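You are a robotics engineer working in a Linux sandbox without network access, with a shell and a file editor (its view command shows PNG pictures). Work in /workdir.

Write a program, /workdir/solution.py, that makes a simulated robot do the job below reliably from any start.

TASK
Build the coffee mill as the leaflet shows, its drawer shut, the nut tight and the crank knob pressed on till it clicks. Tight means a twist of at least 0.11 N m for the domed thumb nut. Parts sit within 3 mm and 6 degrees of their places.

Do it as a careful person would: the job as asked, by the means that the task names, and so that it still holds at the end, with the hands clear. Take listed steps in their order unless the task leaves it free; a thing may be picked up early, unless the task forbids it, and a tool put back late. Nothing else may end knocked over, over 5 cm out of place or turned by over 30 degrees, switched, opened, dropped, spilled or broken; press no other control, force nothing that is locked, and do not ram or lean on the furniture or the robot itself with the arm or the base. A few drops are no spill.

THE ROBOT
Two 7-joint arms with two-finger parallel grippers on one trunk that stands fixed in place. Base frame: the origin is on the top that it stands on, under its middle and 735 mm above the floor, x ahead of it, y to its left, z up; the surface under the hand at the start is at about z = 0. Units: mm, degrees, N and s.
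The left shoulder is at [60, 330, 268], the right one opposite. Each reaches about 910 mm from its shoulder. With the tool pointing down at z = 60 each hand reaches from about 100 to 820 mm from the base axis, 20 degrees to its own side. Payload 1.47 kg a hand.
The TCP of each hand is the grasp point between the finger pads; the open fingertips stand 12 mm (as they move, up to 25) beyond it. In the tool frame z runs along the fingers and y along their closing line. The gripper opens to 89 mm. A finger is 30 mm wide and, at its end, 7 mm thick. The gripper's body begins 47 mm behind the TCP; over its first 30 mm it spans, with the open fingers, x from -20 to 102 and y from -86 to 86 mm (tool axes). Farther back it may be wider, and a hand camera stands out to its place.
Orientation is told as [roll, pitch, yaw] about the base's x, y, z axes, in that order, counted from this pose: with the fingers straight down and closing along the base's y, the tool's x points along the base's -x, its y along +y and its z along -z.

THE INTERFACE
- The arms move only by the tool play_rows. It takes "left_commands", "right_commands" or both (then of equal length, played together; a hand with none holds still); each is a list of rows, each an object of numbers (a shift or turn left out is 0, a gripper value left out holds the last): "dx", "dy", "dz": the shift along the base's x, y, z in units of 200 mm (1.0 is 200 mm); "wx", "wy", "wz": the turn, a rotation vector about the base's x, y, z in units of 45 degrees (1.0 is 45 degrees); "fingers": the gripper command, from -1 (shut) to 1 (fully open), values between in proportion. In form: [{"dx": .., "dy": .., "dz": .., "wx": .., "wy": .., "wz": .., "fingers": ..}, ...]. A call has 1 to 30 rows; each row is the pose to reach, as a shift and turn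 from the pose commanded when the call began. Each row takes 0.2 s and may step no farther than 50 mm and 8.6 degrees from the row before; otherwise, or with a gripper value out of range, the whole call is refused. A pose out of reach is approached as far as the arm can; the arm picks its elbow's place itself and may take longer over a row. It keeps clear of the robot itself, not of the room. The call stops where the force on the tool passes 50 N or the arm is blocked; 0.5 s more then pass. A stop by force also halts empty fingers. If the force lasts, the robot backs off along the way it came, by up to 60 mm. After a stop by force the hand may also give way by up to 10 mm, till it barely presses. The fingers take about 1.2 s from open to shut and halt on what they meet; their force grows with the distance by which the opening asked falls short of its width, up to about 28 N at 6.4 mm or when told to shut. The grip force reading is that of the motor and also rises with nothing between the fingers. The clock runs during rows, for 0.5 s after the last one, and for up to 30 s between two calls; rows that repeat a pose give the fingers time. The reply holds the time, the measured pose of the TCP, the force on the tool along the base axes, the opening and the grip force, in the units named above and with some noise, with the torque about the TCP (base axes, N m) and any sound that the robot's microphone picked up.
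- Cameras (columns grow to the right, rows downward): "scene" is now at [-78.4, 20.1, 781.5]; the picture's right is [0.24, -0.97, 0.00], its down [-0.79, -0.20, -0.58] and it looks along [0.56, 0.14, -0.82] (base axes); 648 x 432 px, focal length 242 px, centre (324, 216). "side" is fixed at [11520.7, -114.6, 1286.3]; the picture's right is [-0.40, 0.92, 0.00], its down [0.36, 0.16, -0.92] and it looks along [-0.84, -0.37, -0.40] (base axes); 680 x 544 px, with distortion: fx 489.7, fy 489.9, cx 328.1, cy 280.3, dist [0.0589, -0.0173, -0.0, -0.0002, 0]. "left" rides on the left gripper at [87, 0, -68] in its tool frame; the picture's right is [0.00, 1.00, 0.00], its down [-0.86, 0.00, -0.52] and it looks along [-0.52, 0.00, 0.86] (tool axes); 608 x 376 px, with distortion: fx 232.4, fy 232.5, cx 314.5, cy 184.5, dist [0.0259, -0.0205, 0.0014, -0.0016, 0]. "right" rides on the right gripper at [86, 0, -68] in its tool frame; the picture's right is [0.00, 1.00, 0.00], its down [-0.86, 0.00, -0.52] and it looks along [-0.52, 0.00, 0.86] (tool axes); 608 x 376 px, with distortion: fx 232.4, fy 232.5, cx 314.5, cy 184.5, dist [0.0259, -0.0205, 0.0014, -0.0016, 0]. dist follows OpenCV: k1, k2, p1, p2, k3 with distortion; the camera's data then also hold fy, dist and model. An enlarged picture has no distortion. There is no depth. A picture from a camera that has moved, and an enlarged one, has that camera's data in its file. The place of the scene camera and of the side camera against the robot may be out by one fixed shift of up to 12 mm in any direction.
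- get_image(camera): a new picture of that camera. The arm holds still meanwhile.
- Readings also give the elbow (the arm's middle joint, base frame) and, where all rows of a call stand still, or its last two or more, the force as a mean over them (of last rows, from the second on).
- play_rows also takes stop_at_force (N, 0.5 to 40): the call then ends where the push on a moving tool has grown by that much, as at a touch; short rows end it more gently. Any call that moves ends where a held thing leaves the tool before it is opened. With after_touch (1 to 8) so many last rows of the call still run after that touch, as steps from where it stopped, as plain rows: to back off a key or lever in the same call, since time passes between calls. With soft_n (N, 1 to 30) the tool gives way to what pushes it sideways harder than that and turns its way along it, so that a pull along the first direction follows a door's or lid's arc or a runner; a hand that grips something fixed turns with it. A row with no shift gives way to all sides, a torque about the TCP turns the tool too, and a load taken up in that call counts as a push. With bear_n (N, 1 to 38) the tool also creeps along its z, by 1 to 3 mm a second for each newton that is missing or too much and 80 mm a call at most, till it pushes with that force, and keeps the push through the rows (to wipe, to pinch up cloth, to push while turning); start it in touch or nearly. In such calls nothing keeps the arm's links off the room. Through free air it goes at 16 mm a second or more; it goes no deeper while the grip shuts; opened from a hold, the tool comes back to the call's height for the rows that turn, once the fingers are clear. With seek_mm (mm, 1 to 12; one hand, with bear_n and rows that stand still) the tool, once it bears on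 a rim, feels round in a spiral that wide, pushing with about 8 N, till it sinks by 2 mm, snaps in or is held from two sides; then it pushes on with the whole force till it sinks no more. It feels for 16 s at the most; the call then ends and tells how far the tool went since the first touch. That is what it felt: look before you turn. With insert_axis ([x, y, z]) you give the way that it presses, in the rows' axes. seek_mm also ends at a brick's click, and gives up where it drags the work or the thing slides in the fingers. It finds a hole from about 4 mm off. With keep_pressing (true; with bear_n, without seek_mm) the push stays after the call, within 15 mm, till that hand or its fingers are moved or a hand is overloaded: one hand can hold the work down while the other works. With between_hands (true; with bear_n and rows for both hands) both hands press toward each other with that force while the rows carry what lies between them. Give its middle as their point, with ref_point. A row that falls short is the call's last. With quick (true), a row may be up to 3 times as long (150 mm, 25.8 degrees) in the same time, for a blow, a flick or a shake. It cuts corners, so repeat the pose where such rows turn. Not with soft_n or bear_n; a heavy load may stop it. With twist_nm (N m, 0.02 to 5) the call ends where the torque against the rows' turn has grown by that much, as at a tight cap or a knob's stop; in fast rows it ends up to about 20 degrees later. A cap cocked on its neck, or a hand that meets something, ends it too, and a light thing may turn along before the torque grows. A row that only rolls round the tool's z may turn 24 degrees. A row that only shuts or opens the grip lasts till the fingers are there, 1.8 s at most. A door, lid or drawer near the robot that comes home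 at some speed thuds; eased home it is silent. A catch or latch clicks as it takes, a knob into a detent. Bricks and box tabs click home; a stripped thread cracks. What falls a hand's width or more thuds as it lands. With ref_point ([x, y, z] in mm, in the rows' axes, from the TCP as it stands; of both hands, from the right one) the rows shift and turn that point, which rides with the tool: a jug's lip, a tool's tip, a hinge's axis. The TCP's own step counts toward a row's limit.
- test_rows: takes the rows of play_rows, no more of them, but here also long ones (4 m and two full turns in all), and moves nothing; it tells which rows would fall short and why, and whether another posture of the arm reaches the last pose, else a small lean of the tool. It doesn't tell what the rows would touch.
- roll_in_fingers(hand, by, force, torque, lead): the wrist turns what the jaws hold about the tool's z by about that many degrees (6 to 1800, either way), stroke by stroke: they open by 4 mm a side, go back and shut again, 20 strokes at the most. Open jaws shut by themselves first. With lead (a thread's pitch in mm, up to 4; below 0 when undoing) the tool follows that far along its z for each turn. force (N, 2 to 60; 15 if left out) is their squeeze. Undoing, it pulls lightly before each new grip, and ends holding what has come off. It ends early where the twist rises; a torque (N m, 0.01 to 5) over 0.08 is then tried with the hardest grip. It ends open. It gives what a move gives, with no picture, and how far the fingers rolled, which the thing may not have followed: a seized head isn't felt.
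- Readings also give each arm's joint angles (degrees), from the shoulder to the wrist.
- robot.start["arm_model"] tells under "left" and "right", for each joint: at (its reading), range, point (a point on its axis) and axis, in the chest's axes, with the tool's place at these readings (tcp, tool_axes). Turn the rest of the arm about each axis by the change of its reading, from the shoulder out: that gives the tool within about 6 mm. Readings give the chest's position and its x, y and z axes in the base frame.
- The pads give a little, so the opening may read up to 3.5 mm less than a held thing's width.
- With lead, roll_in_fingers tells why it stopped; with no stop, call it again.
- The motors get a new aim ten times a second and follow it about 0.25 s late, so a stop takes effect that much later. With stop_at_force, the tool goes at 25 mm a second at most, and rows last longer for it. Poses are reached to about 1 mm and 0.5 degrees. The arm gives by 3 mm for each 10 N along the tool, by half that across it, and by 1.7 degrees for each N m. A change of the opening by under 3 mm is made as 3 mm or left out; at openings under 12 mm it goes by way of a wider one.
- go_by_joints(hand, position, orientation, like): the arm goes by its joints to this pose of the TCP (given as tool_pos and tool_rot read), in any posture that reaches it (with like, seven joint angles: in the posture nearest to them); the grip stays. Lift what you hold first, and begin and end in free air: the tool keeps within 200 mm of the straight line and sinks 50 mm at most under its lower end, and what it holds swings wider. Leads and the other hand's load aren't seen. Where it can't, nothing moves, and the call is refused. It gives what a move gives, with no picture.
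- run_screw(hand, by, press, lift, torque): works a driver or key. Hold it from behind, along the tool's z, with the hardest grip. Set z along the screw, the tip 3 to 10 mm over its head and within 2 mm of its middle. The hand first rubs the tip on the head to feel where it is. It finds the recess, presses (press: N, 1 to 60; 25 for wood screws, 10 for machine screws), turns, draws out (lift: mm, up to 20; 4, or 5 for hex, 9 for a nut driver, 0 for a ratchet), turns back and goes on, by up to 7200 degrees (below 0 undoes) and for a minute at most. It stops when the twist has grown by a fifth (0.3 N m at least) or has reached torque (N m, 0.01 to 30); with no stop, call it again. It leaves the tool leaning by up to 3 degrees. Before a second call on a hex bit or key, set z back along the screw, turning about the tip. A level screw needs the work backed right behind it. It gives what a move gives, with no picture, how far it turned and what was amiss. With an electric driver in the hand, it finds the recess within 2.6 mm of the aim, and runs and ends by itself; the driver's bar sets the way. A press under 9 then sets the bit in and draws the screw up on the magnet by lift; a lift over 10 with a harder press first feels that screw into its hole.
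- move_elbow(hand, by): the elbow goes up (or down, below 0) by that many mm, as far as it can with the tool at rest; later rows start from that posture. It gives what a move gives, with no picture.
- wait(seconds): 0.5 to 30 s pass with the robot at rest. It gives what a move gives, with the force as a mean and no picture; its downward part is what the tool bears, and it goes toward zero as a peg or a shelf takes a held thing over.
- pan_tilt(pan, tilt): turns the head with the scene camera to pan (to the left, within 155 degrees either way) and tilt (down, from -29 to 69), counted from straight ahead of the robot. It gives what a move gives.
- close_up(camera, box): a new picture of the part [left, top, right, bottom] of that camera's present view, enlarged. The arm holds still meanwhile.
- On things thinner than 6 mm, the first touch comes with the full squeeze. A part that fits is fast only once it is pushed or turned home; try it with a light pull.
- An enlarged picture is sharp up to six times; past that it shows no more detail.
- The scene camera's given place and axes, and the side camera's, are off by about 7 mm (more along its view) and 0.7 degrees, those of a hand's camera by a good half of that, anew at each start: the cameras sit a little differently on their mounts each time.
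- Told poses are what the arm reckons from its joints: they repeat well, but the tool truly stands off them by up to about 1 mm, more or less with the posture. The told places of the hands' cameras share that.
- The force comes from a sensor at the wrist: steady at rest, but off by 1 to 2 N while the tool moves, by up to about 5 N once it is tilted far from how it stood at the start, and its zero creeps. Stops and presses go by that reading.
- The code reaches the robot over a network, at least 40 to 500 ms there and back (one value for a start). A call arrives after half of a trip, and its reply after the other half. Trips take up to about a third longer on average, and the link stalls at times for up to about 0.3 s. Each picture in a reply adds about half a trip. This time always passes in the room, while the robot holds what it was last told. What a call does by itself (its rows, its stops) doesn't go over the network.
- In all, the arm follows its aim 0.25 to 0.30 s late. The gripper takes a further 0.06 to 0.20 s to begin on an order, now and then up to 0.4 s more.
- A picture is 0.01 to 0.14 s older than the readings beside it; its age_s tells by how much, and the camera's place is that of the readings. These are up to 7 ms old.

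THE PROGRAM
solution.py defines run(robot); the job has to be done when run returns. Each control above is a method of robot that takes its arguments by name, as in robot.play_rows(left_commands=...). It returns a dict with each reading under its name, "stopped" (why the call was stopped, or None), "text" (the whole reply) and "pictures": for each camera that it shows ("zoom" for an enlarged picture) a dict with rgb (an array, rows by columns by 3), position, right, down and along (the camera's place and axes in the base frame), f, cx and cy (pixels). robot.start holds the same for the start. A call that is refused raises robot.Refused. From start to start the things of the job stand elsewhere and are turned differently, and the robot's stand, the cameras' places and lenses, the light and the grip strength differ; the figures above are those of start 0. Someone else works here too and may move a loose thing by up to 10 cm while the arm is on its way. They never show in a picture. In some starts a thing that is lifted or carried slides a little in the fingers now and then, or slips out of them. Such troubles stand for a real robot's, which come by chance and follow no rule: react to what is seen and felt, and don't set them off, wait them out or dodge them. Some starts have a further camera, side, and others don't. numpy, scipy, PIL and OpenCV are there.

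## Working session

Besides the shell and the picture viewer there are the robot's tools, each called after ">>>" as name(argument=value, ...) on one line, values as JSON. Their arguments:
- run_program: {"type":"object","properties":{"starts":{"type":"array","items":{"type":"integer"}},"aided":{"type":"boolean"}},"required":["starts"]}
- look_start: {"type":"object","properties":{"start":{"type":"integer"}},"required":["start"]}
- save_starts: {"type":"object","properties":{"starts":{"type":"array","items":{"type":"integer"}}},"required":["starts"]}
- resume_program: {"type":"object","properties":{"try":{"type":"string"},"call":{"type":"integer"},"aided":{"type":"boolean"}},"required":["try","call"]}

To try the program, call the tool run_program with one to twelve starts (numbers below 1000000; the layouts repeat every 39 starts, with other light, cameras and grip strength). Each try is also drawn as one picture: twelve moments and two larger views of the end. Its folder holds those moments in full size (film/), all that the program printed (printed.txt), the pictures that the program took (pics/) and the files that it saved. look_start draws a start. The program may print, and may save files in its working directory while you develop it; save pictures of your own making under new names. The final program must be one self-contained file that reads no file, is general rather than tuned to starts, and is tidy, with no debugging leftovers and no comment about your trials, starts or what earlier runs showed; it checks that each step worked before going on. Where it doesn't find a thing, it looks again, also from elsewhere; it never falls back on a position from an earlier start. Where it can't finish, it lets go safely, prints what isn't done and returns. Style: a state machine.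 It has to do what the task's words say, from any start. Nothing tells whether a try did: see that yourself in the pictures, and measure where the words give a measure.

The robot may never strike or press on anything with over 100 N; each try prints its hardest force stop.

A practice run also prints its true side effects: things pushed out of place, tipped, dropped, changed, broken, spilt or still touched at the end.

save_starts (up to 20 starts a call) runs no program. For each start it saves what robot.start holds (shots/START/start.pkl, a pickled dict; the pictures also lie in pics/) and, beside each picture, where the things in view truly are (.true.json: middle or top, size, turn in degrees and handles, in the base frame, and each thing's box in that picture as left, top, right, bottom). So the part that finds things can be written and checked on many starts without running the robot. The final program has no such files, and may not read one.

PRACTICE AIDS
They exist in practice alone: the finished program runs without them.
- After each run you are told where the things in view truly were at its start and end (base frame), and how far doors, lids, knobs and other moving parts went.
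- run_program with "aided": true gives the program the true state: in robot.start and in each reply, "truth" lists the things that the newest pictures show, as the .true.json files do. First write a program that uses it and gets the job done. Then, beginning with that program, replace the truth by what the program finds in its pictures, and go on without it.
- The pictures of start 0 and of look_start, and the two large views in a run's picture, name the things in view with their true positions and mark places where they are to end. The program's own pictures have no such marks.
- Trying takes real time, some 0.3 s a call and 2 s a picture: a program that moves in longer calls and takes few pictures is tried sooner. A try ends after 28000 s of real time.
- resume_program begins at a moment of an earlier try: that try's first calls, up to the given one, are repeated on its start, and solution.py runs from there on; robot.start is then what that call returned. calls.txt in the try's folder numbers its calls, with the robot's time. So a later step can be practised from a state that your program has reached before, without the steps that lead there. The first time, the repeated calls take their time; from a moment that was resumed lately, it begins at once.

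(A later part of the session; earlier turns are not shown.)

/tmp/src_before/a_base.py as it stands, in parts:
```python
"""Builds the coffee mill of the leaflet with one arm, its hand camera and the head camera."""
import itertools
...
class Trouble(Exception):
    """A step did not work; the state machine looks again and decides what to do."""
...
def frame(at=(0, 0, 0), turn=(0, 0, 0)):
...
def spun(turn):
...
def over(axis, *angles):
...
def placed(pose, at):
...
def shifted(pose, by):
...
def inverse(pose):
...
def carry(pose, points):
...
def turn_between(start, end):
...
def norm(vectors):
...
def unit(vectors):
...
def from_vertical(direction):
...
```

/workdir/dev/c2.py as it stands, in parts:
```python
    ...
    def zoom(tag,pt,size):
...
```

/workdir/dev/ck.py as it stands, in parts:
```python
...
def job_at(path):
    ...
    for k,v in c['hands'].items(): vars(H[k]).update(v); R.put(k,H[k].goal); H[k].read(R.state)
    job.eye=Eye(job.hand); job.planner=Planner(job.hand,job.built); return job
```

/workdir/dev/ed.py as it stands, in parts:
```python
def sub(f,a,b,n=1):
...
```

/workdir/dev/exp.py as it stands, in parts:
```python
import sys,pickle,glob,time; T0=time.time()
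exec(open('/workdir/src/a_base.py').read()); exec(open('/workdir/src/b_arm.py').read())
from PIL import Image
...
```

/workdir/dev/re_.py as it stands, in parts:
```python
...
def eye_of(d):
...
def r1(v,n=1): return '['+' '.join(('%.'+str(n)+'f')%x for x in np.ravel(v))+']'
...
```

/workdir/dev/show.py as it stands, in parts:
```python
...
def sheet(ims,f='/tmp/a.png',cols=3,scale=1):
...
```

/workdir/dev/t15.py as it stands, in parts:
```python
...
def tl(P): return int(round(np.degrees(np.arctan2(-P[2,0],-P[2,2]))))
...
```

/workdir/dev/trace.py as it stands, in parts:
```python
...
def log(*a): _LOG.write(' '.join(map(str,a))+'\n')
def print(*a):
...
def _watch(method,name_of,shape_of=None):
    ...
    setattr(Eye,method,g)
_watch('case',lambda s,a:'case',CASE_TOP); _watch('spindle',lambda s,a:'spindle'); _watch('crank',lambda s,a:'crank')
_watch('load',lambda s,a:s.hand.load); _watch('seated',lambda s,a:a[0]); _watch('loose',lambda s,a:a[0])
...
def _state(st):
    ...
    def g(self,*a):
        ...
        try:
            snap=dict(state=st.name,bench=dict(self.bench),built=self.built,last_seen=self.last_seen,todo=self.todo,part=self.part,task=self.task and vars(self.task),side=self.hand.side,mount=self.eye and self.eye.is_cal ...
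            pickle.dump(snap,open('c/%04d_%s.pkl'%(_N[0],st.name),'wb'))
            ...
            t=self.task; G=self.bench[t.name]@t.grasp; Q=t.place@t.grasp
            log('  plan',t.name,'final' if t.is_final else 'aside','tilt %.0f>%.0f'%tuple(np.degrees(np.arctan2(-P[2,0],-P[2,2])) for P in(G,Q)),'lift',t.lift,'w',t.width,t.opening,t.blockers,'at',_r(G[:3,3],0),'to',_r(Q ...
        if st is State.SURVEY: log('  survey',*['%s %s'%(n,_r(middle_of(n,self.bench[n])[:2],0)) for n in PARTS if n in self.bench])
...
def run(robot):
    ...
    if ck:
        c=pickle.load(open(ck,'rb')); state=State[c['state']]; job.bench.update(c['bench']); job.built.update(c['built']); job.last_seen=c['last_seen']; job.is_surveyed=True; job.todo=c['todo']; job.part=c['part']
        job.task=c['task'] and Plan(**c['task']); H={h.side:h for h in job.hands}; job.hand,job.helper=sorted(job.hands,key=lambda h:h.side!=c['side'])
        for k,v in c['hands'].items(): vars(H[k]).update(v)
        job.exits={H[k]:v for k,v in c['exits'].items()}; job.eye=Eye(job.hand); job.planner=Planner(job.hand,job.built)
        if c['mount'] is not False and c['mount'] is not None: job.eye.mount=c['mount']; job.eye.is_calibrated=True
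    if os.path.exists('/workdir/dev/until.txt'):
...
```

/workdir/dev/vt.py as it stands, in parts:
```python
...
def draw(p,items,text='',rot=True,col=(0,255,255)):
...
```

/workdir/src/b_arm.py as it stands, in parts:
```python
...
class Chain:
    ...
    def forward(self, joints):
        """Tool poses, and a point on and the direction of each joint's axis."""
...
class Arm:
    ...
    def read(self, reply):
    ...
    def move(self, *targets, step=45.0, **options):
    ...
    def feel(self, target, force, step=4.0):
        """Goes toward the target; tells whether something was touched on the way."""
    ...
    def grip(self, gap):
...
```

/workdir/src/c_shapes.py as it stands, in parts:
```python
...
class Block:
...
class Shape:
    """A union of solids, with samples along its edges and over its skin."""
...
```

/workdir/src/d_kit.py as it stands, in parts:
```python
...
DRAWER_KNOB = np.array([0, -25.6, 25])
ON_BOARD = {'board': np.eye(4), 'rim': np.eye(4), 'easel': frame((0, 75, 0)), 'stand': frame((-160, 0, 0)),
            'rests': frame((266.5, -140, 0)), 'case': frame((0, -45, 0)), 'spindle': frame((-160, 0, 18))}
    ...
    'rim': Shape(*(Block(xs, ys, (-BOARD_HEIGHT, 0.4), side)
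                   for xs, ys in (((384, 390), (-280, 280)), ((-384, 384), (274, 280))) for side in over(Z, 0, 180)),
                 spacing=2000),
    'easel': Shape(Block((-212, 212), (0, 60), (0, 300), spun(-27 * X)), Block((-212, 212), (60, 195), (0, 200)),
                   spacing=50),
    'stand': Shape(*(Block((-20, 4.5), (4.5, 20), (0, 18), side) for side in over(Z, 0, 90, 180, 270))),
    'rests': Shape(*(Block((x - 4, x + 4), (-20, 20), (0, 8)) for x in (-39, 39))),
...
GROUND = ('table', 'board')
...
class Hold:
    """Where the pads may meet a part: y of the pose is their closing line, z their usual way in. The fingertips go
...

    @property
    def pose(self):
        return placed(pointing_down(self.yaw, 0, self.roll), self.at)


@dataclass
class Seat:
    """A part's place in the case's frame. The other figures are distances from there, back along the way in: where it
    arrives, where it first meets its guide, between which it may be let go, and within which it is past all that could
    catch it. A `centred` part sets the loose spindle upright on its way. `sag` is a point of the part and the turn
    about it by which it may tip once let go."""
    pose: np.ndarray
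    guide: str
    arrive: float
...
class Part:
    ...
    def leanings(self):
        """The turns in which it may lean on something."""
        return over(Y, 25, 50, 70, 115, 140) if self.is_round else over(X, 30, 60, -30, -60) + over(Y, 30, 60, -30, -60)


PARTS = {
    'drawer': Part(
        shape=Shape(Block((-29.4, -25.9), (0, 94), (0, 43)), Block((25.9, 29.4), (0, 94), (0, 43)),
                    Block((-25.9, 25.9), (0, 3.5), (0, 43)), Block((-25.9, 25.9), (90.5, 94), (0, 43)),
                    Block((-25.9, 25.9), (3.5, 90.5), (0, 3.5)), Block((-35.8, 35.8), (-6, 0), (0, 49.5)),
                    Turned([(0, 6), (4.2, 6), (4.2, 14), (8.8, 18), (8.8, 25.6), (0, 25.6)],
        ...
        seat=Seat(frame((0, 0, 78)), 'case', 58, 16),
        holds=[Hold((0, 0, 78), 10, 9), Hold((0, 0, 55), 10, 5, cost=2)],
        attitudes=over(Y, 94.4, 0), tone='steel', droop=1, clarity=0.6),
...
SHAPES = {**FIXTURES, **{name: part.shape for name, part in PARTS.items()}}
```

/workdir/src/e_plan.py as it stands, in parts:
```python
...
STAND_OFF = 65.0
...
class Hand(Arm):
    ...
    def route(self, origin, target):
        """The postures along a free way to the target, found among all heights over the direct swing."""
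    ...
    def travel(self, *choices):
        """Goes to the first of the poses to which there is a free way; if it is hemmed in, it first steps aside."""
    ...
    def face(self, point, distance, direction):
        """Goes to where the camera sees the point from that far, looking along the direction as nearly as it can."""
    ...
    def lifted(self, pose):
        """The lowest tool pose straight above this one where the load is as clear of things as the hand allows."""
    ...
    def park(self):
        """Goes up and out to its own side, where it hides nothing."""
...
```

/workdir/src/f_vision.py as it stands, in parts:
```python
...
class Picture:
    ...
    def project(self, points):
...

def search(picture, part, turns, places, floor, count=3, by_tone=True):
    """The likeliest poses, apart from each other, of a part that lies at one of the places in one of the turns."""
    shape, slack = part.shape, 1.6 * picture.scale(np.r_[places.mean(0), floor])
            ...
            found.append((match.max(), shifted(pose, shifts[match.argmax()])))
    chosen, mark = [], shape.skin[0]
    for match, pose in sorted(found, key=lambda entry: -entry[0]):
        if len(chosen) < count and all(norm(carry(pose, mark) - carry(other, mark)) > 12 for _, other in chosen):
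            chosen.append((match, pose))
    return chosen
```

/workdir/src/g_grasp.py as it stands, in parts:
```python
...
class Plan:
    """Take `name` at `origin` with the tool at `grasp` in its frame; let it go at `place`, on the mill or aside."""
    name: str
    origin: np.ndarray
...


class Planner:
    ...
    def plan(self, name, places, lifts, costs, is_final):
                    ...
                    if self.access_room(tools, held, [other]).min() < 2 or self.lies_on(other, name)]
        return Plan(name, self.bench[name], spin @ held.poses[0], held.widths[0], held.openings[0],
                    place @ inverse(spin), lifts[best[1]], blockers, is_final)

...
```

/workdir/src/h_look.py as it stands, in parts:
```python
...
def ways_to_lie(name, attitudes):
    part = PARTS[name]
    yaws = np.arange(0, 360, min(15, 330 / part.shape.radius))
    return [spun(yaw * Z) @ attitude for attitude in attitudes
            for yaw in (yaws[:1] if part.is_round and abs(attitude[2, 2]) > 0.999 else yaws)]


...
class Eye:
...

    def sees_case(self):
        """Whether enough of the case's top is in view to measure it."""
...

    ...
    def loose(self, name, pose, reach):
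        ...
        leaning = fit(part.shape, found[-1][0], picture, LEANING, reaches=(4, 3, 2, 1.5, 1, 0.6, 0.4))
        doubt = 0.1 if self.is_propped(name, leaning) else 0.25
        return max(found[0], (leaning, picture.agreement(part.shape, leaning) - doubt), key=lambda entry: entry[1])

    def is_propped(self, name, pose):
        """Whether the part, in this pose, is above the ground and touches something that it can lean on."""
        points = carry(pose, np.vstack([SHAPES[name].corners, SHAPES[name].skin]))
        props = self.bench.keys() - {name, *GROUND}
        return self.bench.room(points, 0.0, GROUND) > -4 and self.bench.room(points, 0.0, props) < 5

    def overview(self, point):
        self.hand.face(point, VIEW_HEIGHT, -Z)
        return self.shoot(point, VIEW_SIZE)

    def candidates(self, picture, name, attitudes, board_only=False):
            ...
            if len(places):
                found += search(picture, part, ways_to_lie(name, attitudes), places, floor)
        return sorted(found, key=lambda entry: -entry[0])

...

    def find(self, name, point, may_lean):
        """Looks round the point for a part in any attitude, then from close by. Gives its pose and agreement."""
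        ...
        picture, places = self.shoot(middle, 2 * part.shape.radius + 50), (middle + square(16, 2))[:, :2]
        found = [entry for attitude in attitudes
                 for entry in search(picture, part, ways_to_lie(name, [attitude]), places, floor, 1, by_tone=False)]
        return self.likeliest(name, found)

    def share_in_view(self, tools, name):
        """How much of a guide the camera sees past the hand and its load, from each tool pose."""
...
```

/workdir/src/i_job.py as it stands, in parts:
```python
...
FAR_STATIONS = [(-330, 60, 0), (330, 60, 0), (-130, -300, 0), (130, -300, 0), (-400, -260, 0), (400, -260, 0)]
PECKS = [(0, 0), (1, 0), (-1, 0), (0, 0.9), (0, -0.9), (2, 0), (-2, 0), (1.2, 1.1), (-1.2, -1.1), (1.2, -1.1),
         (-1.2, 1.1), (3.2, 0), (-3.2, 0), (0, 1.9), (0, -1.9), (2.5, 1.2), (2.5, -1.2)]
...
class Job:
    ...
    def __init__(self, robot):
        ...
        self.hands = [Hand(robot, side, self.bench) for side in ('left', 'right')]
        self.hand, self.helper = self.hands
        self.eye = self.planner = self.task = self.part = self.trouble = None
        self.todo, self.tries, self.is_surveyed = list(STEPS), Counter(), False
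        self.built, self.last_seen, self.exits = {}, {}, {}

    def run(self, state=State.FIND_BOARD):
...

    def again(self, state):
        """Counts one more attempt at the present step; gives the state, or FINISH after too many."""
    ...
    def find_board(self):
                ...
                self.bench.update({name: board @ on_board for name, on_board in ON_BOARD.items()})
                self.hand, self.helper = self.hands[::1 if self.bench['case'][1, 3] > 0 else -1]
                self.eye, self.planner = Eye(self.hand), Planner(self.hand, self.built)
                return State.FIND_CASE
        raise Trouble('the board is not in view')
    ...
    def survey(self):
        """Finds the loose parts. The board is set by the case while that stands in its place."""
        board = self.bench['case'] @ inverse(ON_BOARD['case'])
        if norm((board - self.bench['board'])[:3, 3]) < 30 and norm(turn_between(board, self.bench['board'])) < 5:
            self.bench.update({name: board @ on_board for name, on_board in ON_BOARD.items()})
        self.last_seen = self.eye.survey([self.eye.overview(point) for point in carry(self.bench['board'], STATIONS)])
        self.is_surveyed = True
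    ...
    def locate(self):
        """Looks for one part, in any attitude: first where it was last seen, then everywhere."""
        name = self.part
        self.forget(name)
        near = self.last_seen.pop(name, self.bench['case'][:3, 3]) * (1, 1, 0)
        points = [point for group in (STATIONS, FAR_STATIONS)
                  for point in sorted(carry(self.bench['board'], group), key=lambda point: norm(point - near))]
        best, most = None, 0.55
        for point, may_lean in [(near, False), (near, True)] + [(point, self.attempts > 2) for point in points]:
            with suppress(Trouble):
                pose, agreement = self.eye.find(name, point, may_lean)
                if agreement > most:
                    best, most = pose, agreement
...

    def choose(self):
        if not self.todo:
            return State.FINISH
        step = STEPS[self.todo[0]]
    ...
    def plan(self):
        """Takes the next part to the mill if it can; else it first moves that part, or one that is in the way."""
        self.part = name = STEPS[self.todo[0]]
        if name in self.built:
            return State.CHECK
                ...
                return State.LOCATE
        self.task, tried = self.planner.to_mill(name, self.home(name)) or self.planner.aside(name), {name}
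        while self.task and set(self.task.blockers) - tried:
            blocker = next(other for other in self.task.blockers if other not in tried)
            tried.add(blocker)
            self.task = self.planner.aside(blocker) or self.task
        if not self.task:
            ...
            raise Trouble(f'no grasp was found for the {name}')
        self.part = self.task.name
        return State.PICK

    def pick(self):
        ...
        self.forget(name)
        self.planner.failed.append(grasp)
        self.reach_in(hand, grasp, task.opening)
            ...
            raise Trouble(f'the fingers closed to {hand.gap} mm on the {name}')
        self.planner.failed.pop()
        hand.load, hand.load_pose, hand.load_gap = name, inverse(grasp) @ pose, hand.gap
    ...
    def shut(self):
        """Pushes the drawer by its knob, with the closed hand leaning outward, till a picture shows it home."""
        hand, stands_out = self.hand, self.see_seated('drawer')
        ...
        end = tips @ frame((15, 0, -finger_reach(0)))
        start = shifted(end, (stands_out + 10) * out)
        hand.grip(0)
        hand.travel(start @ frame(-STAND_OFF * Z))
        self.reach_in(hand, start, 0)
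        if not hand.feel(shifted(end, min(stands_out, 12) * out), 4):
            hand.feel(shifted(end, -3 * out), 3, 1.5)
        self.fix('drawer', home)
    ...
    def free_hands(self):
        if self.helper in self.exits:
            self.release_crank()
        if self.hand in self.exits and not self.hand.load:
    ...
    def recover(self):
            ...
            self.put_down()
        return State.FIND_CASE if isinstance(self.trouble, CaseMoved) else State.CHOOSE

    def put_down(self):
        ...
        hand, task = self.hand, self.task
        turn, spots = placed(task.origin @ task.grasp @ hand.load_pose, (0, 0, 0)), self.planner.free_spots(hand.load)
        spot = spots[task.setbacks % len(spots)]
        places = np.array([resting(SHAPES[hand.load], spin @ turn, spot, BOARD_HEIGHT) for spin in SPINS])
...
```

```bash
cd /workdir && cp -r src /tmp/src_v1 && cat dev/ed.py && cat > /tmp/e.py <<'E'
exec(open('/workdir/dev/ed.py').read())
# --- easel, rim
sub('d_kit.py','''side in over(Z, 0, 180)),
                 spacing=2000),
    'easel': Shape(Block((-212, 212), (0, 60), (0, 300), spun(-27 * X)), Block((-212, 212), (60, 195), (0, 200)),
                   spacing=50),''','''side in over(Z, 0, 180)),
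                 spacing=12),
    'easel': Shape(Block((-212, 212), (0, 6), (0, 300), spun(-27 * X)), Block((-212, 212), (0, 195), (0, 4)),
                   Block((-132, 132), (-20, 0), (0, 190), frame(195 * Y, 31 * X)),
                   Block((-132, 132), (50, 130), (0, 100)), spacing=50),''')
sub('d_kit.py','''        return over(Y, 25, 50, 70, 115, 140) if self.is_round else over(X, 30, 60, -30, -60) + over(Y, 30, 60, -30, -60)''',
'''        if self.is_round:
            return over(Y, *np.linspace(0, 180, int(max(self.shape.radius / 2.5, 9)))[1:-1])
        return [tipped for spin in over(Z, *range(0, 360, 45)) for tipped in over(spin[:3, 0], 12, 26, 42, 60)]''')
sub('d_kit.py','''holds=[Hold((0, 0, 78), 10, 9), Hold((0, 0, 55), 10, 5, cost=2)],''','''holds=[Hold((0, 0, 78), 10, 9), Hold((0, 0, 55), 10, 5, cost=2),
               Hold((0, 0, 104), 6, 4, cost=30, tilts=(0, 20), offsets=(0, -6, 6))],''')
# --- search
sub('f_vision.py','''def search(picture, part, turns, places, floor, count=3, by_tone=True):
    """The likeliest poses, apart from each other, of a part that lies at one of the places in one of the turns."""''','''def search(picture, part, turns, places, floor, by_tone=True):
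    """Matches and poses, the best first, of a part that lies at one of the places in one of the turns."""''')
sub('f_vision.py','''    chosen, mark = [], shape.skin[0]
    for match, pose in sorted(found, key=lambda entry: -entry[0]):
        if len(chosen) < count and all(norm(carry(pose, mark) - carry(other, mark)) > 12 for _, other in chosen):
            chosen.append((match, pose))
    return chosen''','''    return sorted(found, key=lambda entry: -entry[0])''')
sub('h_look.py','''    yaws = np.arange(0, 360, min(15, 330 / part.shape.radius))
    return [spun(yaw * Z) @ attitude for attitude in attitudes
            for yaw in (yaws[:1] if part.is_round and abs(attitude[2, 2]) > 0.999 else yaws)]''','''    most = max(24, 1.1 * part.shape.radius)
    counts = [int(most * (norm(attitude[:2, 2]) if part.is_round else 1)) + 1 for attitude in attitudes]
    return [spun(360 * i / count * Z) @ attitude for attitude, count in zip(attitudes, counts) for i in range(count)]''')
sub('h_look.py','''    def sees_case(self):''','''    def board(self, point):
        """The board's pose, from the corner of its rim near this point, and its agreement."""
        poses = [self.bench['board'] @ spin for spin in over(Z, *range(-3, 4))]
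        return seek(self.overview(point, ['rim']), SHAPES['rim'], poses, square(60, 2), (5, 5, 0.1, 0.01, 0.01, 1))

    def sees_case(self):''')
sub('h_look.py','''        doubt = 0.1 if self.is_propped(name, leaning) else 0.25''','''        doubt = 0.1 if self.can_rest(name, leaning, 5) else 0.25''')
sub('h_look.py','''    def is_propped(self, name, pose):
        """Whether the part, in this pose, is above the ground and touches something that it can lean on."""
        points = carry(pose, np.vstack([SHAPES[name].corners, SHAPES[name].skin]))
        props = self.bench.keys() - {name, *GROUND}
        return self.bench.room(points, 0.0, GROUND) > -4 and self.bench.room(points, 0.0, props) < 5

    def overview(self, point):
        self.hand.face(point, VIEW_HEIGHT, -Z)
        return self.shoot(point, VIEW_SIZE)
''','''    def can_rest(self, name, pose, slack):
        """Whether the part, in this pose, is outside of all things, and either lies flat or leans on one."""
        points = carry(pose, np.vstack([SHAPES[name].corners, SHAPES[name].skin]))
        room = self.bench.room(points, 0.0, self.bench.keys() - {name, *GROUND})
        is_outside = min(room, self.bench.room(points, 0.0, GROUND)) > -slack
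        return is_outside and (room < slack or settled(name, pose) is pose)

    def shortlist(self, name, found, count):
        """The first few of these matches in which the part can rest, and which lie apart from each other."""
        chosen, mark = [], SHAPES[name].skin[0]
        for match, pose in found[:400]:
            is_new = all(norm(carry(pose, mark) - carry(other, mark)) > 12 for _, other in chosen)
            if len(chosen) < count and is_new and self.can_rest(name, pose, 10):
                chosen.append((match, pose))
        return chosen

    def overview(self, point, but=()):
        self.hand.face(point, VIEW_HEIGHT, -Z)
        return self.shoot(point, VIEW_SIZE, but)
''')
sub('h_look.py','''                found += search(picture, part, ways_to_lie(name, attitudes), places, floor)''','''                found += self.shortlist(name, search(picture, part, ways_to_lie(name, attitudes), places, floor), 3)''')
sub('h_look.py','''        found = [entry for attitude in attitudes
                 for entry in search(picture, part, ways_to_lie(name, [attitude]), places, floor, 1, by_tone=False)]
        return self.likeliest(name, found)''','''        groups = [([attitude], 1) for attitude in part.attitudes] + may_lean * [(part.leanings, 3)]
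        return self.likeliest(name, [entry for group, count in groups for entry in self.shortlist(
            name, search(picture, part, ways_to_lie(name, group), places, floor, by_tone=False), count)])''')
# --- job
sub('i_job.py','''        self.hand, self.helper = self.hands
        self.eye = self.planner = self.task = self.part = self.trouble = None
        self.todo, self.tries, self.is_surveyed = list(STEPS), Counter(), False
        self.built, self.last_seen, self.exits = {}, {}, {}
''','''        self.hand = self.builder = self.helper = self.task = self.part = self.trouble = None
        self.todo, self.tries, self.is_surveyed = list(STEPS), Counter(), False
        self.built, self.last_seen, self.exits = {}, {}, {}
        self.eyes = {hand: Eye(hand) for hand in self.hands}
        self.planners = {hand: Planner(hand, self.built) for hand in self.hands}
''')
sub('i_job.py','''        self.hand = self.builder = self.helper = self.task = self.part = self.trouble = None
''','''        self.hand, self.builder, self.helper = self.hands[0], *self.hands
        self.task = self.part = self.trouble = None
''')
sub('i_job.py','''    def again(self, state):''','''    @property
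    def eye(self):
        return self.eyes[self.hand]

    def use(self, hand):
        """Makes this the working hand, and takes the other one out of its way."""
        if hand is not self.hand:
            self.hand.park()
            self.hand = hand
            if not self.eye.is_calibrated:
                self.eye.calibrate()

    def again(self, state):''')
sub('i_job.py','''                self.hand, self.helper = self.hands[::1 if self.bench['case'][1, 3] > 0 else -1]
                self.eye, self.planner = Eye(self.hand), Planner(self.hand, self.built)
''','''                self.builder, self.helper = self.hands[::1 if self.bench['case'][1, 3] > 0 else -1]
                self.hand = self.builder
''')
sub('i_job.py','''        """Finds the loose parts. The board is set by the case while that stands in its place."""
        board = self.bench['case'] @ inverse(ON_BOARD['case'])
        if norm((board - self.bench['board'])[:3, 3]) < 30 and norm(turn_between(board, self.bench['board'])) < 5:
            self.bench.update({name: board @ on_board for name, on_board in ON_BOARD.items()})
''','''        """Measures the board from close by, and finds the loose parts."""
        for point in carry(self.bench['board'], STATIONS[::2]):
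            board, agreement = self.eye.board(point)
            if agreement > 0.65:
                self.bench.update({name: board @ on_board for name, on_board in ON_BOARD.items() if name != 'case'})
                break
        else:
            raise Trouble('the rim of the board is not seen')
''')
sub('i_job.py','''        name = self.part
        self.forget(name)
        near = self''','''        name = self.part
        self.use(self.builder)
        self.forget(name)
        near = self''')
sub('i_job.py','''        for point, may_lean in [(near, False), (near, True)] + [(point, self.attempts > 2) for point in points]:
''','''        looks = [(near, False)] * (self.attempts < 3) + [(near, True)] + [(point, self.attempts > 2) for point in points]
        for point, may_lean in looks:
''')
sub('i_job.py','''    def choose(self):
        if not self.todo:''','''    def choose(self):
        self.use(self.builder)
        if not self.todo:''')
sub('i_job.py','''        """Takes the next part to the mill if it can; else it first moves that part, or one that is in the way."""
''','''        """Takes the next part to the mill if it can; else it first moves that part, or one that is in the way.
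        What lies beyond the builder's reach is fetched by the helper."""
''')
sub('i_job.py','''        self.task, tried = self.planner.to_mill(name, self.home(name)) or self.planner.aside(name), {name}
''','''        planner, tried = self.planners[self.builder], {name}
        self.task = planner.to_mill(name, self.home(name)) or planner.aside(name) or self.planners[self.helper].aside(name)
''')
sub('i_job.py','''            self.task = self.planner.aside(blocker) or self.task''','''            self.task = planner.aside(blocker) or self.task''')
sub('i_job.py','''        self.part = self.task.name
        return State.PICK''','''        self.part = self.task.name
        self.use(self.task.hand)
        return State.PICK''')
sub('i_job.py','''        self.planner.failed.append(grasp)''','''        self.planners[hand].failed.append(grasp)''')
sub('i_job.py','''        self.planner.failed.pop()''','''        self.planners[hand].failed.pop()''')
sub('i_job.py','''        turn, spots = placed(task.origin @ task.grasp @ hand.load_pose, (0, 0, 0)), self.planner.free_spots(hand.load)
''','''        turn = placed(task.origin @ task.grasp @ hand.load_pose, (0, 0, 0))
        spots = self.planners[hand].free_spots(hand.load)
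''')
sub('g_grasp.py','''    """Take `name` at `origin` with the tool at `grasp` in its frame; let it go at `place`, on the mill or aside."""
    name: str''','''    """`hand` takes `name` at `origin`, with the tool at `grasp` in the part's frame, and lets it go at `place`, on
    the mill or aside."""
    hand: Hand
    name: str''')
sub('g_grasp.py','''        return Plan(name, self.bench[name], spin''','''        return Plan(self.hand, name, self.bench[name], spin''')
sub('i_job.py','''        start = shifted(end, (stands_out + 10) * out)
        hand.grip(0)''','''        sag = carry(home, DRAWER_KNOB)[2] - carry(self.bench['drawer'], DRAWER_KNOB)[2]
        start = shifted(end, (stands_out + 10) * out - 1.5 * np.clip(sag, 0, 9) * Z)
        hand.grip(0)''')
sub('i_job.py','''        if not hand.feel(shifted(end, min(stands_out, 12) * out), 4):
''','''        way = [shifted(end, max(left, min(stands_out, 12)) * out) for left in (stands_out - 20, 0)]
        if not hand.move(*way, step=4, stop_at_force=4):
''')
sub('i_job.py','''        """Pushes the drawer by its knob, with the closed hand leaning outward, till a picture shows it home."""''','''        """Pushes the drawer by its knob till a picture shows it home. The closed hand leans outward, and rises with
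        the sagging front."""''')
sub('i_job.py','''        if self.helper in self.exits:
            self.release_crank()''','''        if self.helper in self.exits and self.hand is self.builder:
            self.release_crank()''')
sub('i_job.py','''        return State.FIND_CASE if isinstance(self.trouble, CaseMoved) else State.CHOOSE''','''        return State.FIND_CASE if isinstance(self.trouble, CaseMoved) or not self.is_surveyed else State.CHOOSE''')
sub('a_base.py','''with one arm, its hand camera and the head camera."""''','''with the nearer arm and its hand camera; the other arm helps."""''')
E
python3 /tmp/e.py; grep -n "self.planner\b" src/*.py; awk 'length>120{print FILENAME": "FNR}' src/*.py; cat dev/fake.py
```

```text
def sub(f,a,b,n=1):
    f='/workdir/src/'+f if '/' not in f else f
    s=open(f).read(); assert s.count(a)>=1,(f,a); assert n==0 or s.count(a)==1,('several',f,a); open(f,'w').write(s.replace(a,b))
src/i_job.py: 246
src/i_job.py: 283
exec(open('/workdir/dev/load.py').read())
class Fake:
    """kinematic stand-in, no pictures"""
    class Refused(Exception): pass
    def __init__(s,n):
        s.start=pickle.load(open(f'/workdir/shots/{n}/start.pkl','rb')); s.state={k:v for k,v in s.start.items() if k!='pictures'}; s.rows=0
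        s.ch={k:Chain(s.start['arm_model'][k],np.array(s.start['chest position'])) for k in('left','right')}
    def pose(s,h): return frame(s.state[h+'_tool_pos'],Rotation.from_euler('xyz',s.state[h+'_tool_rot'],degrees=True).as_rotvec(degrees=True))@TOOL_DOWN
    def put(s,h,P):
        s.state[h+'_tool_pos']=P[:3,3].tolist(); s.state[h+'_tool_rot']=Rotation.from_matrix((P@TOOL_DOWN)[:3,:3]).as_euler('xyz',degrees=True).tolist()
        s.state[h+'_joint angles']=s.ch[h].upright(P[None])[0][0].tolist()
    def play_rows(s,left_commands=None,right_commands=None,**k):
        h,rows=('left',left_commands) if left_commands else ('right',right_commands); P0=s.pose(h); Q=P0
        for r in rows:
            P=placed(spun(45*np.array([r['wx'],r['wy'],r['wz']]))@P0,P0[:3,3]+200*np.array([r['dx'],r['dy'],r['dz']]))
            assert norm(P[:3,3]-Q[:3,3])<50 and norm(turn_between(P,Q))<8.6,(P,Q); Q=P; s.rows+=1
            if 'fingers' in r: s.state[h+'_finger_gap']=(r['fingers']+1)*44.5
        s.put(h,P); return dict(s.state)
    def go_by_joints(s,hand,position,orientation,like):
        s.put(hand,frame(position,Rotation.from_euler('xyz',orientation,degrees=True).as_rotvec(degrees=True))@TOOL_DOWN); return dict(s.state)
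```

```bash
cd /workdir && cat > /tmp/e.py <<'E'
exec(open('/workdir/dev/ed.py').read())
sub('i_job.py','''        looks = [(near, False)] * (self.attempts < 3) + [(near, True)] + [(point, self.attempts > 2) for point in points]
        for point, may_lean in looks:
''','''        is_thorough = self.attempts > 2
        looks = [(near, False)] * (not is_thorough) + [(near, True)] + [(point, is_thorough) for point in points]
        for point, may_lean in looks:
''')
sub('i_job.py','''        planner, tried = self.planners[self.builder], {name}
        self.task = planner.to_mill(name, self.home(name)) or planner.aside(name) or self.planners[self.helper].aside(name)
''','''        planner, fetcher, tried = self.planners[self.builder], self.planners[self.helper], {name}
        self.task = planner.to_mill(name, self.home(name)) or planner.aside(name) or fetcher.aside(name)
''')
T='/workdir/dev/trace.py'
sub(T,"task=self.task and vars(self.task),side=self.hand.side,mount=self.eye and self.eye.is_calibrated and self.eye.mount,","task=self.task and {**vars(self.task),'hand':self.task.hand.side},side=self.builder.side,working=self.hand.side,mount=self.eyes[self.builder].is_calibrated and self.eyes[self.builder].mount,")
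sub(T,"job.task=c['task'] and Plan(**c['task']); H={h.side:h for h in job.hands}; job.hand,job.helper=sorted(job.hands,key=lambda h:h.side!=c['side'])","H={h.side:h for h in job.hands}; job.task=c['task'] and Plan(**{**c['task'],'hand':H[c['task'].get('hand',c['side'])]}); job.builder,job.helper=sorted(job.hands,key=lambda h:h.side!=c['side']); job.hand=H[c.get('working',c['side'])]")
sub(T,"; job.eye=Eye(job.hand); job.planner=Planner(job.hand,job.built)","")
sub(T,"job.eye.mount=c['mount']; job.eye.is_calibrated=True","job.eyes[job.builder].mount=c['mount']; job.eyes[job.builder].is_calibrated=True")
sub(T,"log('  plan',t.name,","log('  plan',t.hand.side,t.name,")
sub(T,"_watch('case',","_watch('board',lambda s,a:'rim'); _watch('case',")
T='/workdir/dev/ck.py'
sub(T,"job.task=c['task'] and Plan(**c['task']); H={h.side:h for h in job.hands}; job.hand,job.helper=sorted(job.hands,key=lambda h:h.side!=c['side'])","H={h.side:h for h in job.hands}; job.task=c['task'] and Plan(**{**c['task'],'hand':H[c['task'].get('hand',c['side'])]}); job.builder,job.helper=sorted(job.hands,key=lambda h:h.side!=c['side']); job.hand=H[c.get('working',c['side'])]")
sub(T,"    job.eye=Eye(job.hand); job.planner=Planner(job.hand,job.built); return job","    return job")
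E
python3 /tmp/e.py; cat > /tmp/t.py <<'E'
exec(open('/workdir/dev/re_.py').read())
R=[]
for f in sorted(glob.glob('/workdir/runs/0[34]*/c/*_SURVEY.pkl')):
    c=pickle.load(open(f,'rb')); b=c['bench']; run=f.split('/')[3]
    B=b['case']@inverse(ON_BOARD['case'])
    try: d=pickle.load(open(f'/workdir/runs/{run}/k/%03d.pkl'%(c['pics']+1),'rb'))
    except Exception: continue
    d['bench']=b; e=eye_of(d); e.overview=lambda point,but=(): e.shoot(0,0,but); t=time.time()
    pose,a=e.board(None); R.append((*(pose-B)[:3,3],turn_between(B,pose)[2],a,time.time()-t))
    if a<.8 or norm((pose-B)[:3,3])>4.5: print(run,r1(R[-1],2))
R=np.array(R); print(len(R),R.min(0),R.max(0))
E
cat > /tmp/t2.py <<'E'
exec(open('/workdir/dev/ck.py').read())
for xy in [(823,-31),(874,-30),(800,-40),(850,0),(880,-90),(790,-110)]:
    job=job_at('045_start412/c/0128_PLAN'); b=job.bench; b['cone']=frame((*xy,9))
    for e in job.eyes.values(): e.is_calibrated=True
    try:
        job.plan(); t=job.task; h=t.hand; G=b['cone']@t.grasp
        h.grip(t.opening); h.travel(G@frame(-STAND_OFF*Z)); h.move(G); h.grip(t.width); P=b.pop('cone'); h.load,h.load_pose,h.load_gap='cone',inverse(G)@P,t.width
        h.move(h.lifted(G)); T=shifted(t.place@t.grasp,45*Z); way=h.route(h.goal,T); h.travel(T); h.load=None; b['cone']=t.place; h.park()
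        print(xy,h.side,'tilt',tl(G),'to',np.round(t.place[:3,3]),'direct way',len(way), 'top',len(way) and h.chain.forward(way)[0][:,2,3].max(),'then',bool(job.planners[job.builder].to_mill('cone',job.home('cone'))))
    except Trouble as e: print(xy,e)
E
(python3 /tmp/t.py > /tmp/o0 2>&1 &  python3 /tmp/t2.py > /tmp/o1 2>&1; wait); cat /tmp/o0 /tmp/o1
```

```text
81 [-1.57 -3.34 -0.04 -0.29  0.84  0.58] [3.15 3.64 0.02 0.46 1.   1.11]
(823, -31) right tilt -50 to [315. 150.   9.] direct way 0 top 0 then True
(874, -30) right tilt -60 to [315. 150.   9.] direct way 0 top 0 then True
(800, -40) right tilt -50 to [315. 150.   9.] direct way 0 top 0 then True
(850, 0) right tilt -60 to [315. 150.   9.] direct way 0 top 0 then True
(880, -90) right tilt -50 to [315. 150.   9.] direct way 47 top 279.88868406682366 then True
(790, -110) no free way was found
```

```bash
cd /workdir && cat > /tmp/t.py <<'E'
exec(open('/workdir/dev/re_.py').read())
import re
# all finds in which the true attitude is not a usual one
def usual(n,t): return any(abs(from_vertical(a[:3,2])-t)<3 for a in PARTS[n].attitudes)
cases=[]
for f in sorted(glob.glob('/workdir/runs/0[34]*/log.txt')):
    L=open(f).read().split('\n'); seen=Counter()
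    for i,l in enumerate(L):
        m=re.match(r'  P(\d+) candidates ([a-z ]+?) [\d(t].*true \[(.*)\] (\d+)',l)
        if not m or usual(m.group(2),int(m.group(4))): continue
        n=m.group(2); k=int(m.group(1)); ns=[]
        for l2 in L[i+1:]:
            m2=re.match(r'  P(\d+) (\w+)',l2)
            if m2 and m2.group(2)!='loose' or not l2.startswith('  '): break
            if m2: ns.append(int(m2.group(1)))
        gap=[j for j in range(k+1,max(ns+[k])) if j not in ns]
        seen[n,m.group(3)]+=1
        if seen[n,m.group(3)]<=2: cases.append((os.path.dirname(f),n,k,gap[0] if gap else None,eval(m.group(3)),int(m.group(4))))
for run,n,k,close,c,tilt in cases[int(sys.argv[1])::2]:
    d=pickle.load(open(run+'/k/%03d.pkl'%k,'rb')); 
    if '421' in run: B=d['bench']['case']@inverse(ON_BOARD['case']); fixb={a:B@v for a,v in ON_BOARD.items()}; d['bench'].update(fixb)
    else: fixb={}
    e=eye_of(d); p=e.shoot(0,0); t=time.time(); part=PARTS[n]
    if part.is_mirror: continue
    found=e.candidates(p,n,part.attitudes+part.leanings)
    o=['%.2f d%.0f t%.0f'%(m,norm(middle_of(n,P)-c),from_vertical(P[:3,2])) for m,P in found[:4]]; s='%.0fs'%(time.time()-t)
    if close:
        d=pickle.load(open(run+'/k/%03d.pkl'%close,'rb')); d['bench'].update(fixb); e=eye_of(d); p=e.shoot(0,0); mid=middle_of(n,found[0][1]) if found else np.array(c)
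        if norm(mid-c)<25:
            places=(mid+square(16,2))[:,:2]; fl=floor_under(n,found[0][1]); t=time.time()
            groups=[([a],1) for a in part.attitudes]+[(part.leanings,3)]
            P,a=e.likeliest(n,[x for g,cnt in groups for x in e.shortlist(n,search(p,part,ways_to_lie(n,g),places,fl,by_tone=False),cnt)])
            s+=' => none' if P is None else ' => %.2f %s t%.0f %.0fs'%(a,r1(middle_of(n,P)-c),from_vertical(P[:3,2]),time.time()-t)
    print(run.split('/')[-1],k,n,np.round(c).astype(int),'t',tilt,'|',*o,s,flush=True)
E
(python3 /tmp/t.py 0 > /tmp/o0 2>&1 &  python3 /tmp/t.py 1 > /tmp/o1 2>&1; wait); cat /tmp/o0 /tmp/o1 | sort
```

```text
Still running in the background as job /tmp/bash_jobs.1000/1dca70a98089 (pid 15662).
```

```bash
cat /tmp/o0 /tmp/o1 | sort
```

```text
031_start1 57 crank [517 140 187] t 9 | 0.77 d320 t60 0.76 d315 t60 0.75 d328 t60 0.72 d301 t60 101s
031_start1 62 crank [517 140 187] t 9 | 0.68 d327 t90 0.68 d330 t90 0.68 d318 t90 0.63 d314 t90 116s
031_start2 17 drawer [ 544 -291   41] t 5 | 0.68 d9 t0 0.64 d9 t12 0.64 d6 t90 0.36 d107 t90 157s
039_start11 148 hopper [ 697 -160   35] t 11 | 0.93 d2 t9 0.89 d2 t9 0.87 d2 t9 0.39 d316 t60 41s => 0.85 [-0.3 -0.6 0.1] t11 8s
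039_start11 231 setting ring [ 618 -215   18] t 20 | 0.98 d3 t23 0.97 d6 t0 0.96 d3 t23 0.62 d110 t90 11s
039_start11 236 setting ring [ 618 -215   18] t 20 | 0.83 d3 t157 0.82 d6 t0 0.80 d3 t23 0.60 d112 t90 9s => 0.92 [0.9 -0.2 -4.9] t0 6s
039_start11 266 setting ring [ 617 -216   18] t 20 | 0.96 d6 t0 0.95 d4 t23 0.95 d3 t157 0.60 d110 t90 10s => 0.82 [0.7 -0.3 -0.5] t19 7s
039_start12 127 lid [707 -29  48] t 51 | 0.39 d12 t53 0.39 d7 t116 0.39 d8 t64 0.30 d177 t160 24s
039_start12 128 lid [707 -29  48] t 51 | 0.47 d427 t74 0.46 d415 t74 0.46 d349 t74 0.45 d352 t74 40s
039_start7 23 drawer [ 497 -263   63] t 62 | 0.64 d6 t60 0.54 d112 t180 0.53 d16 t60 0.52 d7 t60 161s
039_start7 27 drawer [ 497 -263   63] t 62 | 0.60 d3 t60 0.50 d113 t90 0.49 d109 t90 0.48 d20 t90 156s
043_start79 69 crank [376 245  26] t 5 | 0.85 d4 t12 0.75 d13 t26 0.75 d16 t26 0.43 d173 t12 122s => 0.80 [-0.7 1.0 1.0] t8 12s
```

```bash
cd /workdir && kill -- -$(cat /tmp/bash_jobs.1000/1dca70a98089/pid); sed -n '150,166p' runs/044_start418/calls.txt | tr '\n' ';'; cat > /tmp/t3.py <<'E'
exec(open('/workdir/dev/re_.py').read())
ims=[]
for f in sorted(glob.glob('/workdir/runs/044_start418/pics/*zoom.json'),key=lambda f:int(os.path.basename(f).split('_')[0])):
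    n=int(os.path.basename(f).split('_')[0]); d=json.load(open(f))
    if n<160 or n>330: continue
    d=d.get('camera',d) if not 'position' in d else d
    pose=np.eye(4); pose[:3]=np.column_stack([d[k] for k in ('right','down','along','position')])
    im=cv2.imread(f[:-4]+'png'); p=Picture({**d,'rgb':im[...,::-1]},pose); u=p.project(np.array([475,-123,71.]))
    if d['f']<420 and p.contains(u,20) and len(ims)<6:
        print(n,np.round(pose[:3,3]),d['f']); ims.append(draw(p,[],str(n)))
sheet(ims,'/tmp/a.png',2,1.2)
E
python3 /tmp/t3.py
```

```text
150 337.5 s close_up;151 348.6 s go_by_joints;152 349.8 s wait;153 349.9 s close_up;154 357.8 s wait;155 358.0 s close_up;156 359.9 s wait;157 360.1 s close_up;158 362.0 s wait;159 362.1 s close_up;160 365.5 s go_by_joints;161 366.6 s wait;162 366.8 s close_up;163 374.4 s wait;164 374.5 s close_up;165 376.4 s wait;166 376.6 s close_up;164 [ 442. -135.  420.] 332.7
168 [ 442. -135.  420.] 332.7
174 [ 525. -234.  429.] 331.8
184 [206. -66. 429.] 332.6
194 [ 396. -404.  429.] 332.6
243 [ 526. -158.  420.] 332.6
```

View /tmp/a.png

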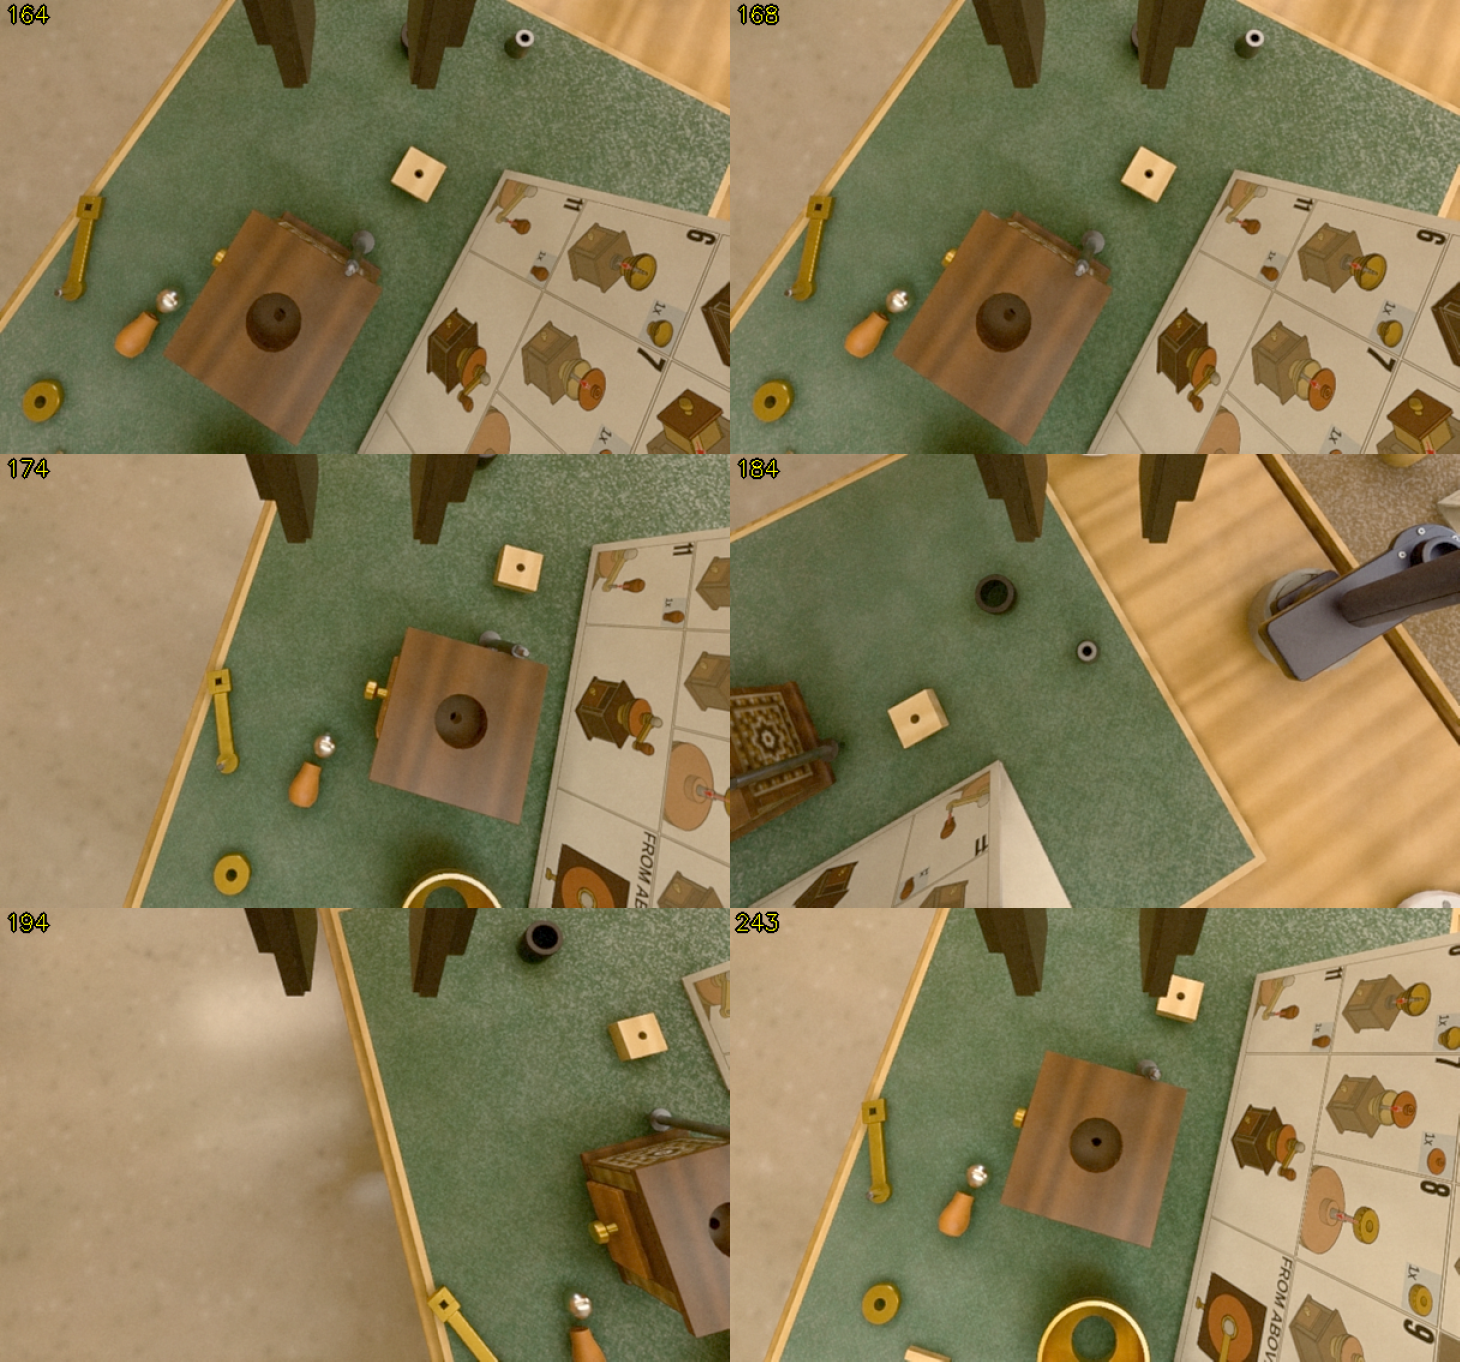

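```bash
cd /workdir && cat > /tmp/e.py <<'E'
exec(open('/workdir/dev/ed.py').read())
sub('h_look.py','''    def overview(self, point, but=()):
        self.hand.face(point, VIEW_HEIGHT, -Z)
''','''    def overview(self, point, direction=-Z, but=()):
        self.hand.face(point, VIEW_HEIGHT, direction)
''')
sub('h_look.py','''        return seek(self.overview(point, ['rim']), SHAPES['rim'], poses, square(60, 2), (5, 5, 0.1, 0.01, 0.01, 1))''','''        picture = self.overview(point, but=['rim'])
        return seek(picture, SHAPES['rim'], poses, square(60, 2), (5, 5, 0.1, 0.01, 0.01, 1))''')
s=open('/workdir/src/h_look.py').read()
a=s.index('    def find(self, name'); b=s.index('    def share_in_view')
s=s[:a]+'''    def find(self, name, point, direction, may_lean):
        """Looks round the point for a part in any attitude, then from close by. Gives its pose and agreement."""
        part, picture = PARTS[name], self.overview(point, direction)
        found = self.candidates(picture, name, part.attitudes[:1] if part.is_mirror else part.attitudes)[:4]
        if may_lean and not part.is_mirror:
            found += self.candidates(picture, name, part.leanings[1::2], True)
        pose, agreement = self.likeliest(name, found)
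        if agreement < 0.5:
            return None, 0.0
        middle, floor = middle_of(name, pose), floor_under(name, pose)
        if from_vertical(-direction) < 20:
            direction = unit((middle - self.hand.chain.shoulder) * (1, 1, 0)) - 2 * Z
        self.hand.face(middle, 170 + part.shape.radius, direction)
        picture, places = self.shoot(middle, 2 * part.shape.radius + 50), (middle + square(16, 2))[:, :2]
        groups = [([attitude], 1) for attitude in part.attitudes] + may_lean * [(part.leanings, 3)]
        found = [entry for group, count in groups for entry in self.shortlist(
            name, search(picture, part, ways_to_lie(name, group), places, floor, by_tone=False), count)]
        return self.likeliest(name, found)

'''+s[b:]
open('/workdir/src/h_look.py','w').write(s)
sub('i_job.py','''        name = self.part
        self.use(self.builder)''','''        name, board, is_thorough = self.part, self.bench['board'], self.attempts > 2
        self.use(self.builder)''')
s=open('/workdir/src/i_job.py').read()
a=s.index('        points = [point for group in (STATIONS'); b=s.index('                if agreement > most:')
s=s[:a]+'''        usual, far = ([(point, -Z, is_thorough) for point in sorted(carry(board, group), key=lambda at: norm(at - near))]
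                      for group in (STATIONS, FAR_STATIONS))
        slanted = [(near, board[:3, :3] @ direction, True) for direction in SLANTS]
        best, most = None, 0.55
        for look in [(near, -Z, False)] * (not is_thorough) + [(near, -Z, True)] + usual + slanted + far:
            with suppress(Trouble):
                pose, agreement = self.eye.find(name, *look)
'''+s[b:]
s=s.replace('''PECKS = [''','''SLANTS = [(0, 0.8, -1), (0.8, 0.3, -1), (-0.8, 0.3, -1)]
PECKS = [''',1)
open('/workdir/src/i_job.py','w').write(s)
E
python3 /tmp/e.py; cat > /tmp/t.py <<'E'
exec(open('/workdir/dev/re_.py').read())
import cProfile,pstats
d=pickle.load(open('/workdir/runs/045_start421/k/016.pkl','rb')); B=d['bench']['case']@inverse(ON_BOARD['case']); d['bench'].update({a:B@v for a,v in ON_BOARD.items()})
e=eye_of(d); p=e.shoot(0,0); n='drawer'; part=PARTS[n]
pr=cProfile.Profile(); pr.enable(); f=e.candidates(p,n,part.leanings[1::2],True); pr.disable()
print([(round(m,2),np.round(middle_of(n,P)).tolist(),round(from_vertical(P[:3,2]))) for m,P in f])
pstats.Stats(pr).sort_stats('cumtime').print_stats(14)
E
python3 /tmp/t.py | cut -c1-150 | grep -v '^$'
```

```text
[(np.float64(0.72), [386.0, -178.0, 49.0], 26), (np.float64(0.65), [392.0, -169.0, 49.0], 26), (np.float64(0.63), [392.0, -184.0, 47.0], 26)]
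         7429411 function calls in 36.338 seconds
   Ordered by: cumulative time
   List reduced from 236 to 14 due to restriction <14>
   ncalls  tottime  percall  cumtime  percall filename:lineno(function)
        1    0.017    0.017   36.338   36.338 /workdir/src/h_look.py:181(candidates)
        1    4.881    4.881   36.264   36.264 /workdir/src/f_vision.py:276(search)
    67649   14.794    0.000   20.548    0.000 /workdir/src/f_vision.py:110(pixels)
    19617    3.724    0.000   10.505    0.001 /workdir/src/f_vision.py:117(likeness)
   202947    3.515    0.000    3.515    0.000 /workdir/src/f_vision.py:113(<genexpr>)
    48032    0.235    0.000    1.590    0.000 /workdir/src/f_vision.py:241(resting)
   126712    0.101    0.000    1.522    0.000 /workdir/src/a_base.py:69(inverse)
    19617    0.201    0.000    1.463    0.000 /workdir/src/f_vision.py:63(normals)
   244695    1.087    0.000    1.460    0.000 /workdir/src/a_base.py:73(carry)
    48033    0.040    0.000    1.353    0.000 {method 'mean' of 'numpy.ndarray' objects}
   199782    1.340    0.000    1.340    0.000 {method 'reduce' of 'numpy.ufunc' objects}
   283395    1.104    0.000    1.104    0.000 {method 'astype' of 'numpy.ndarray' objects}
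```

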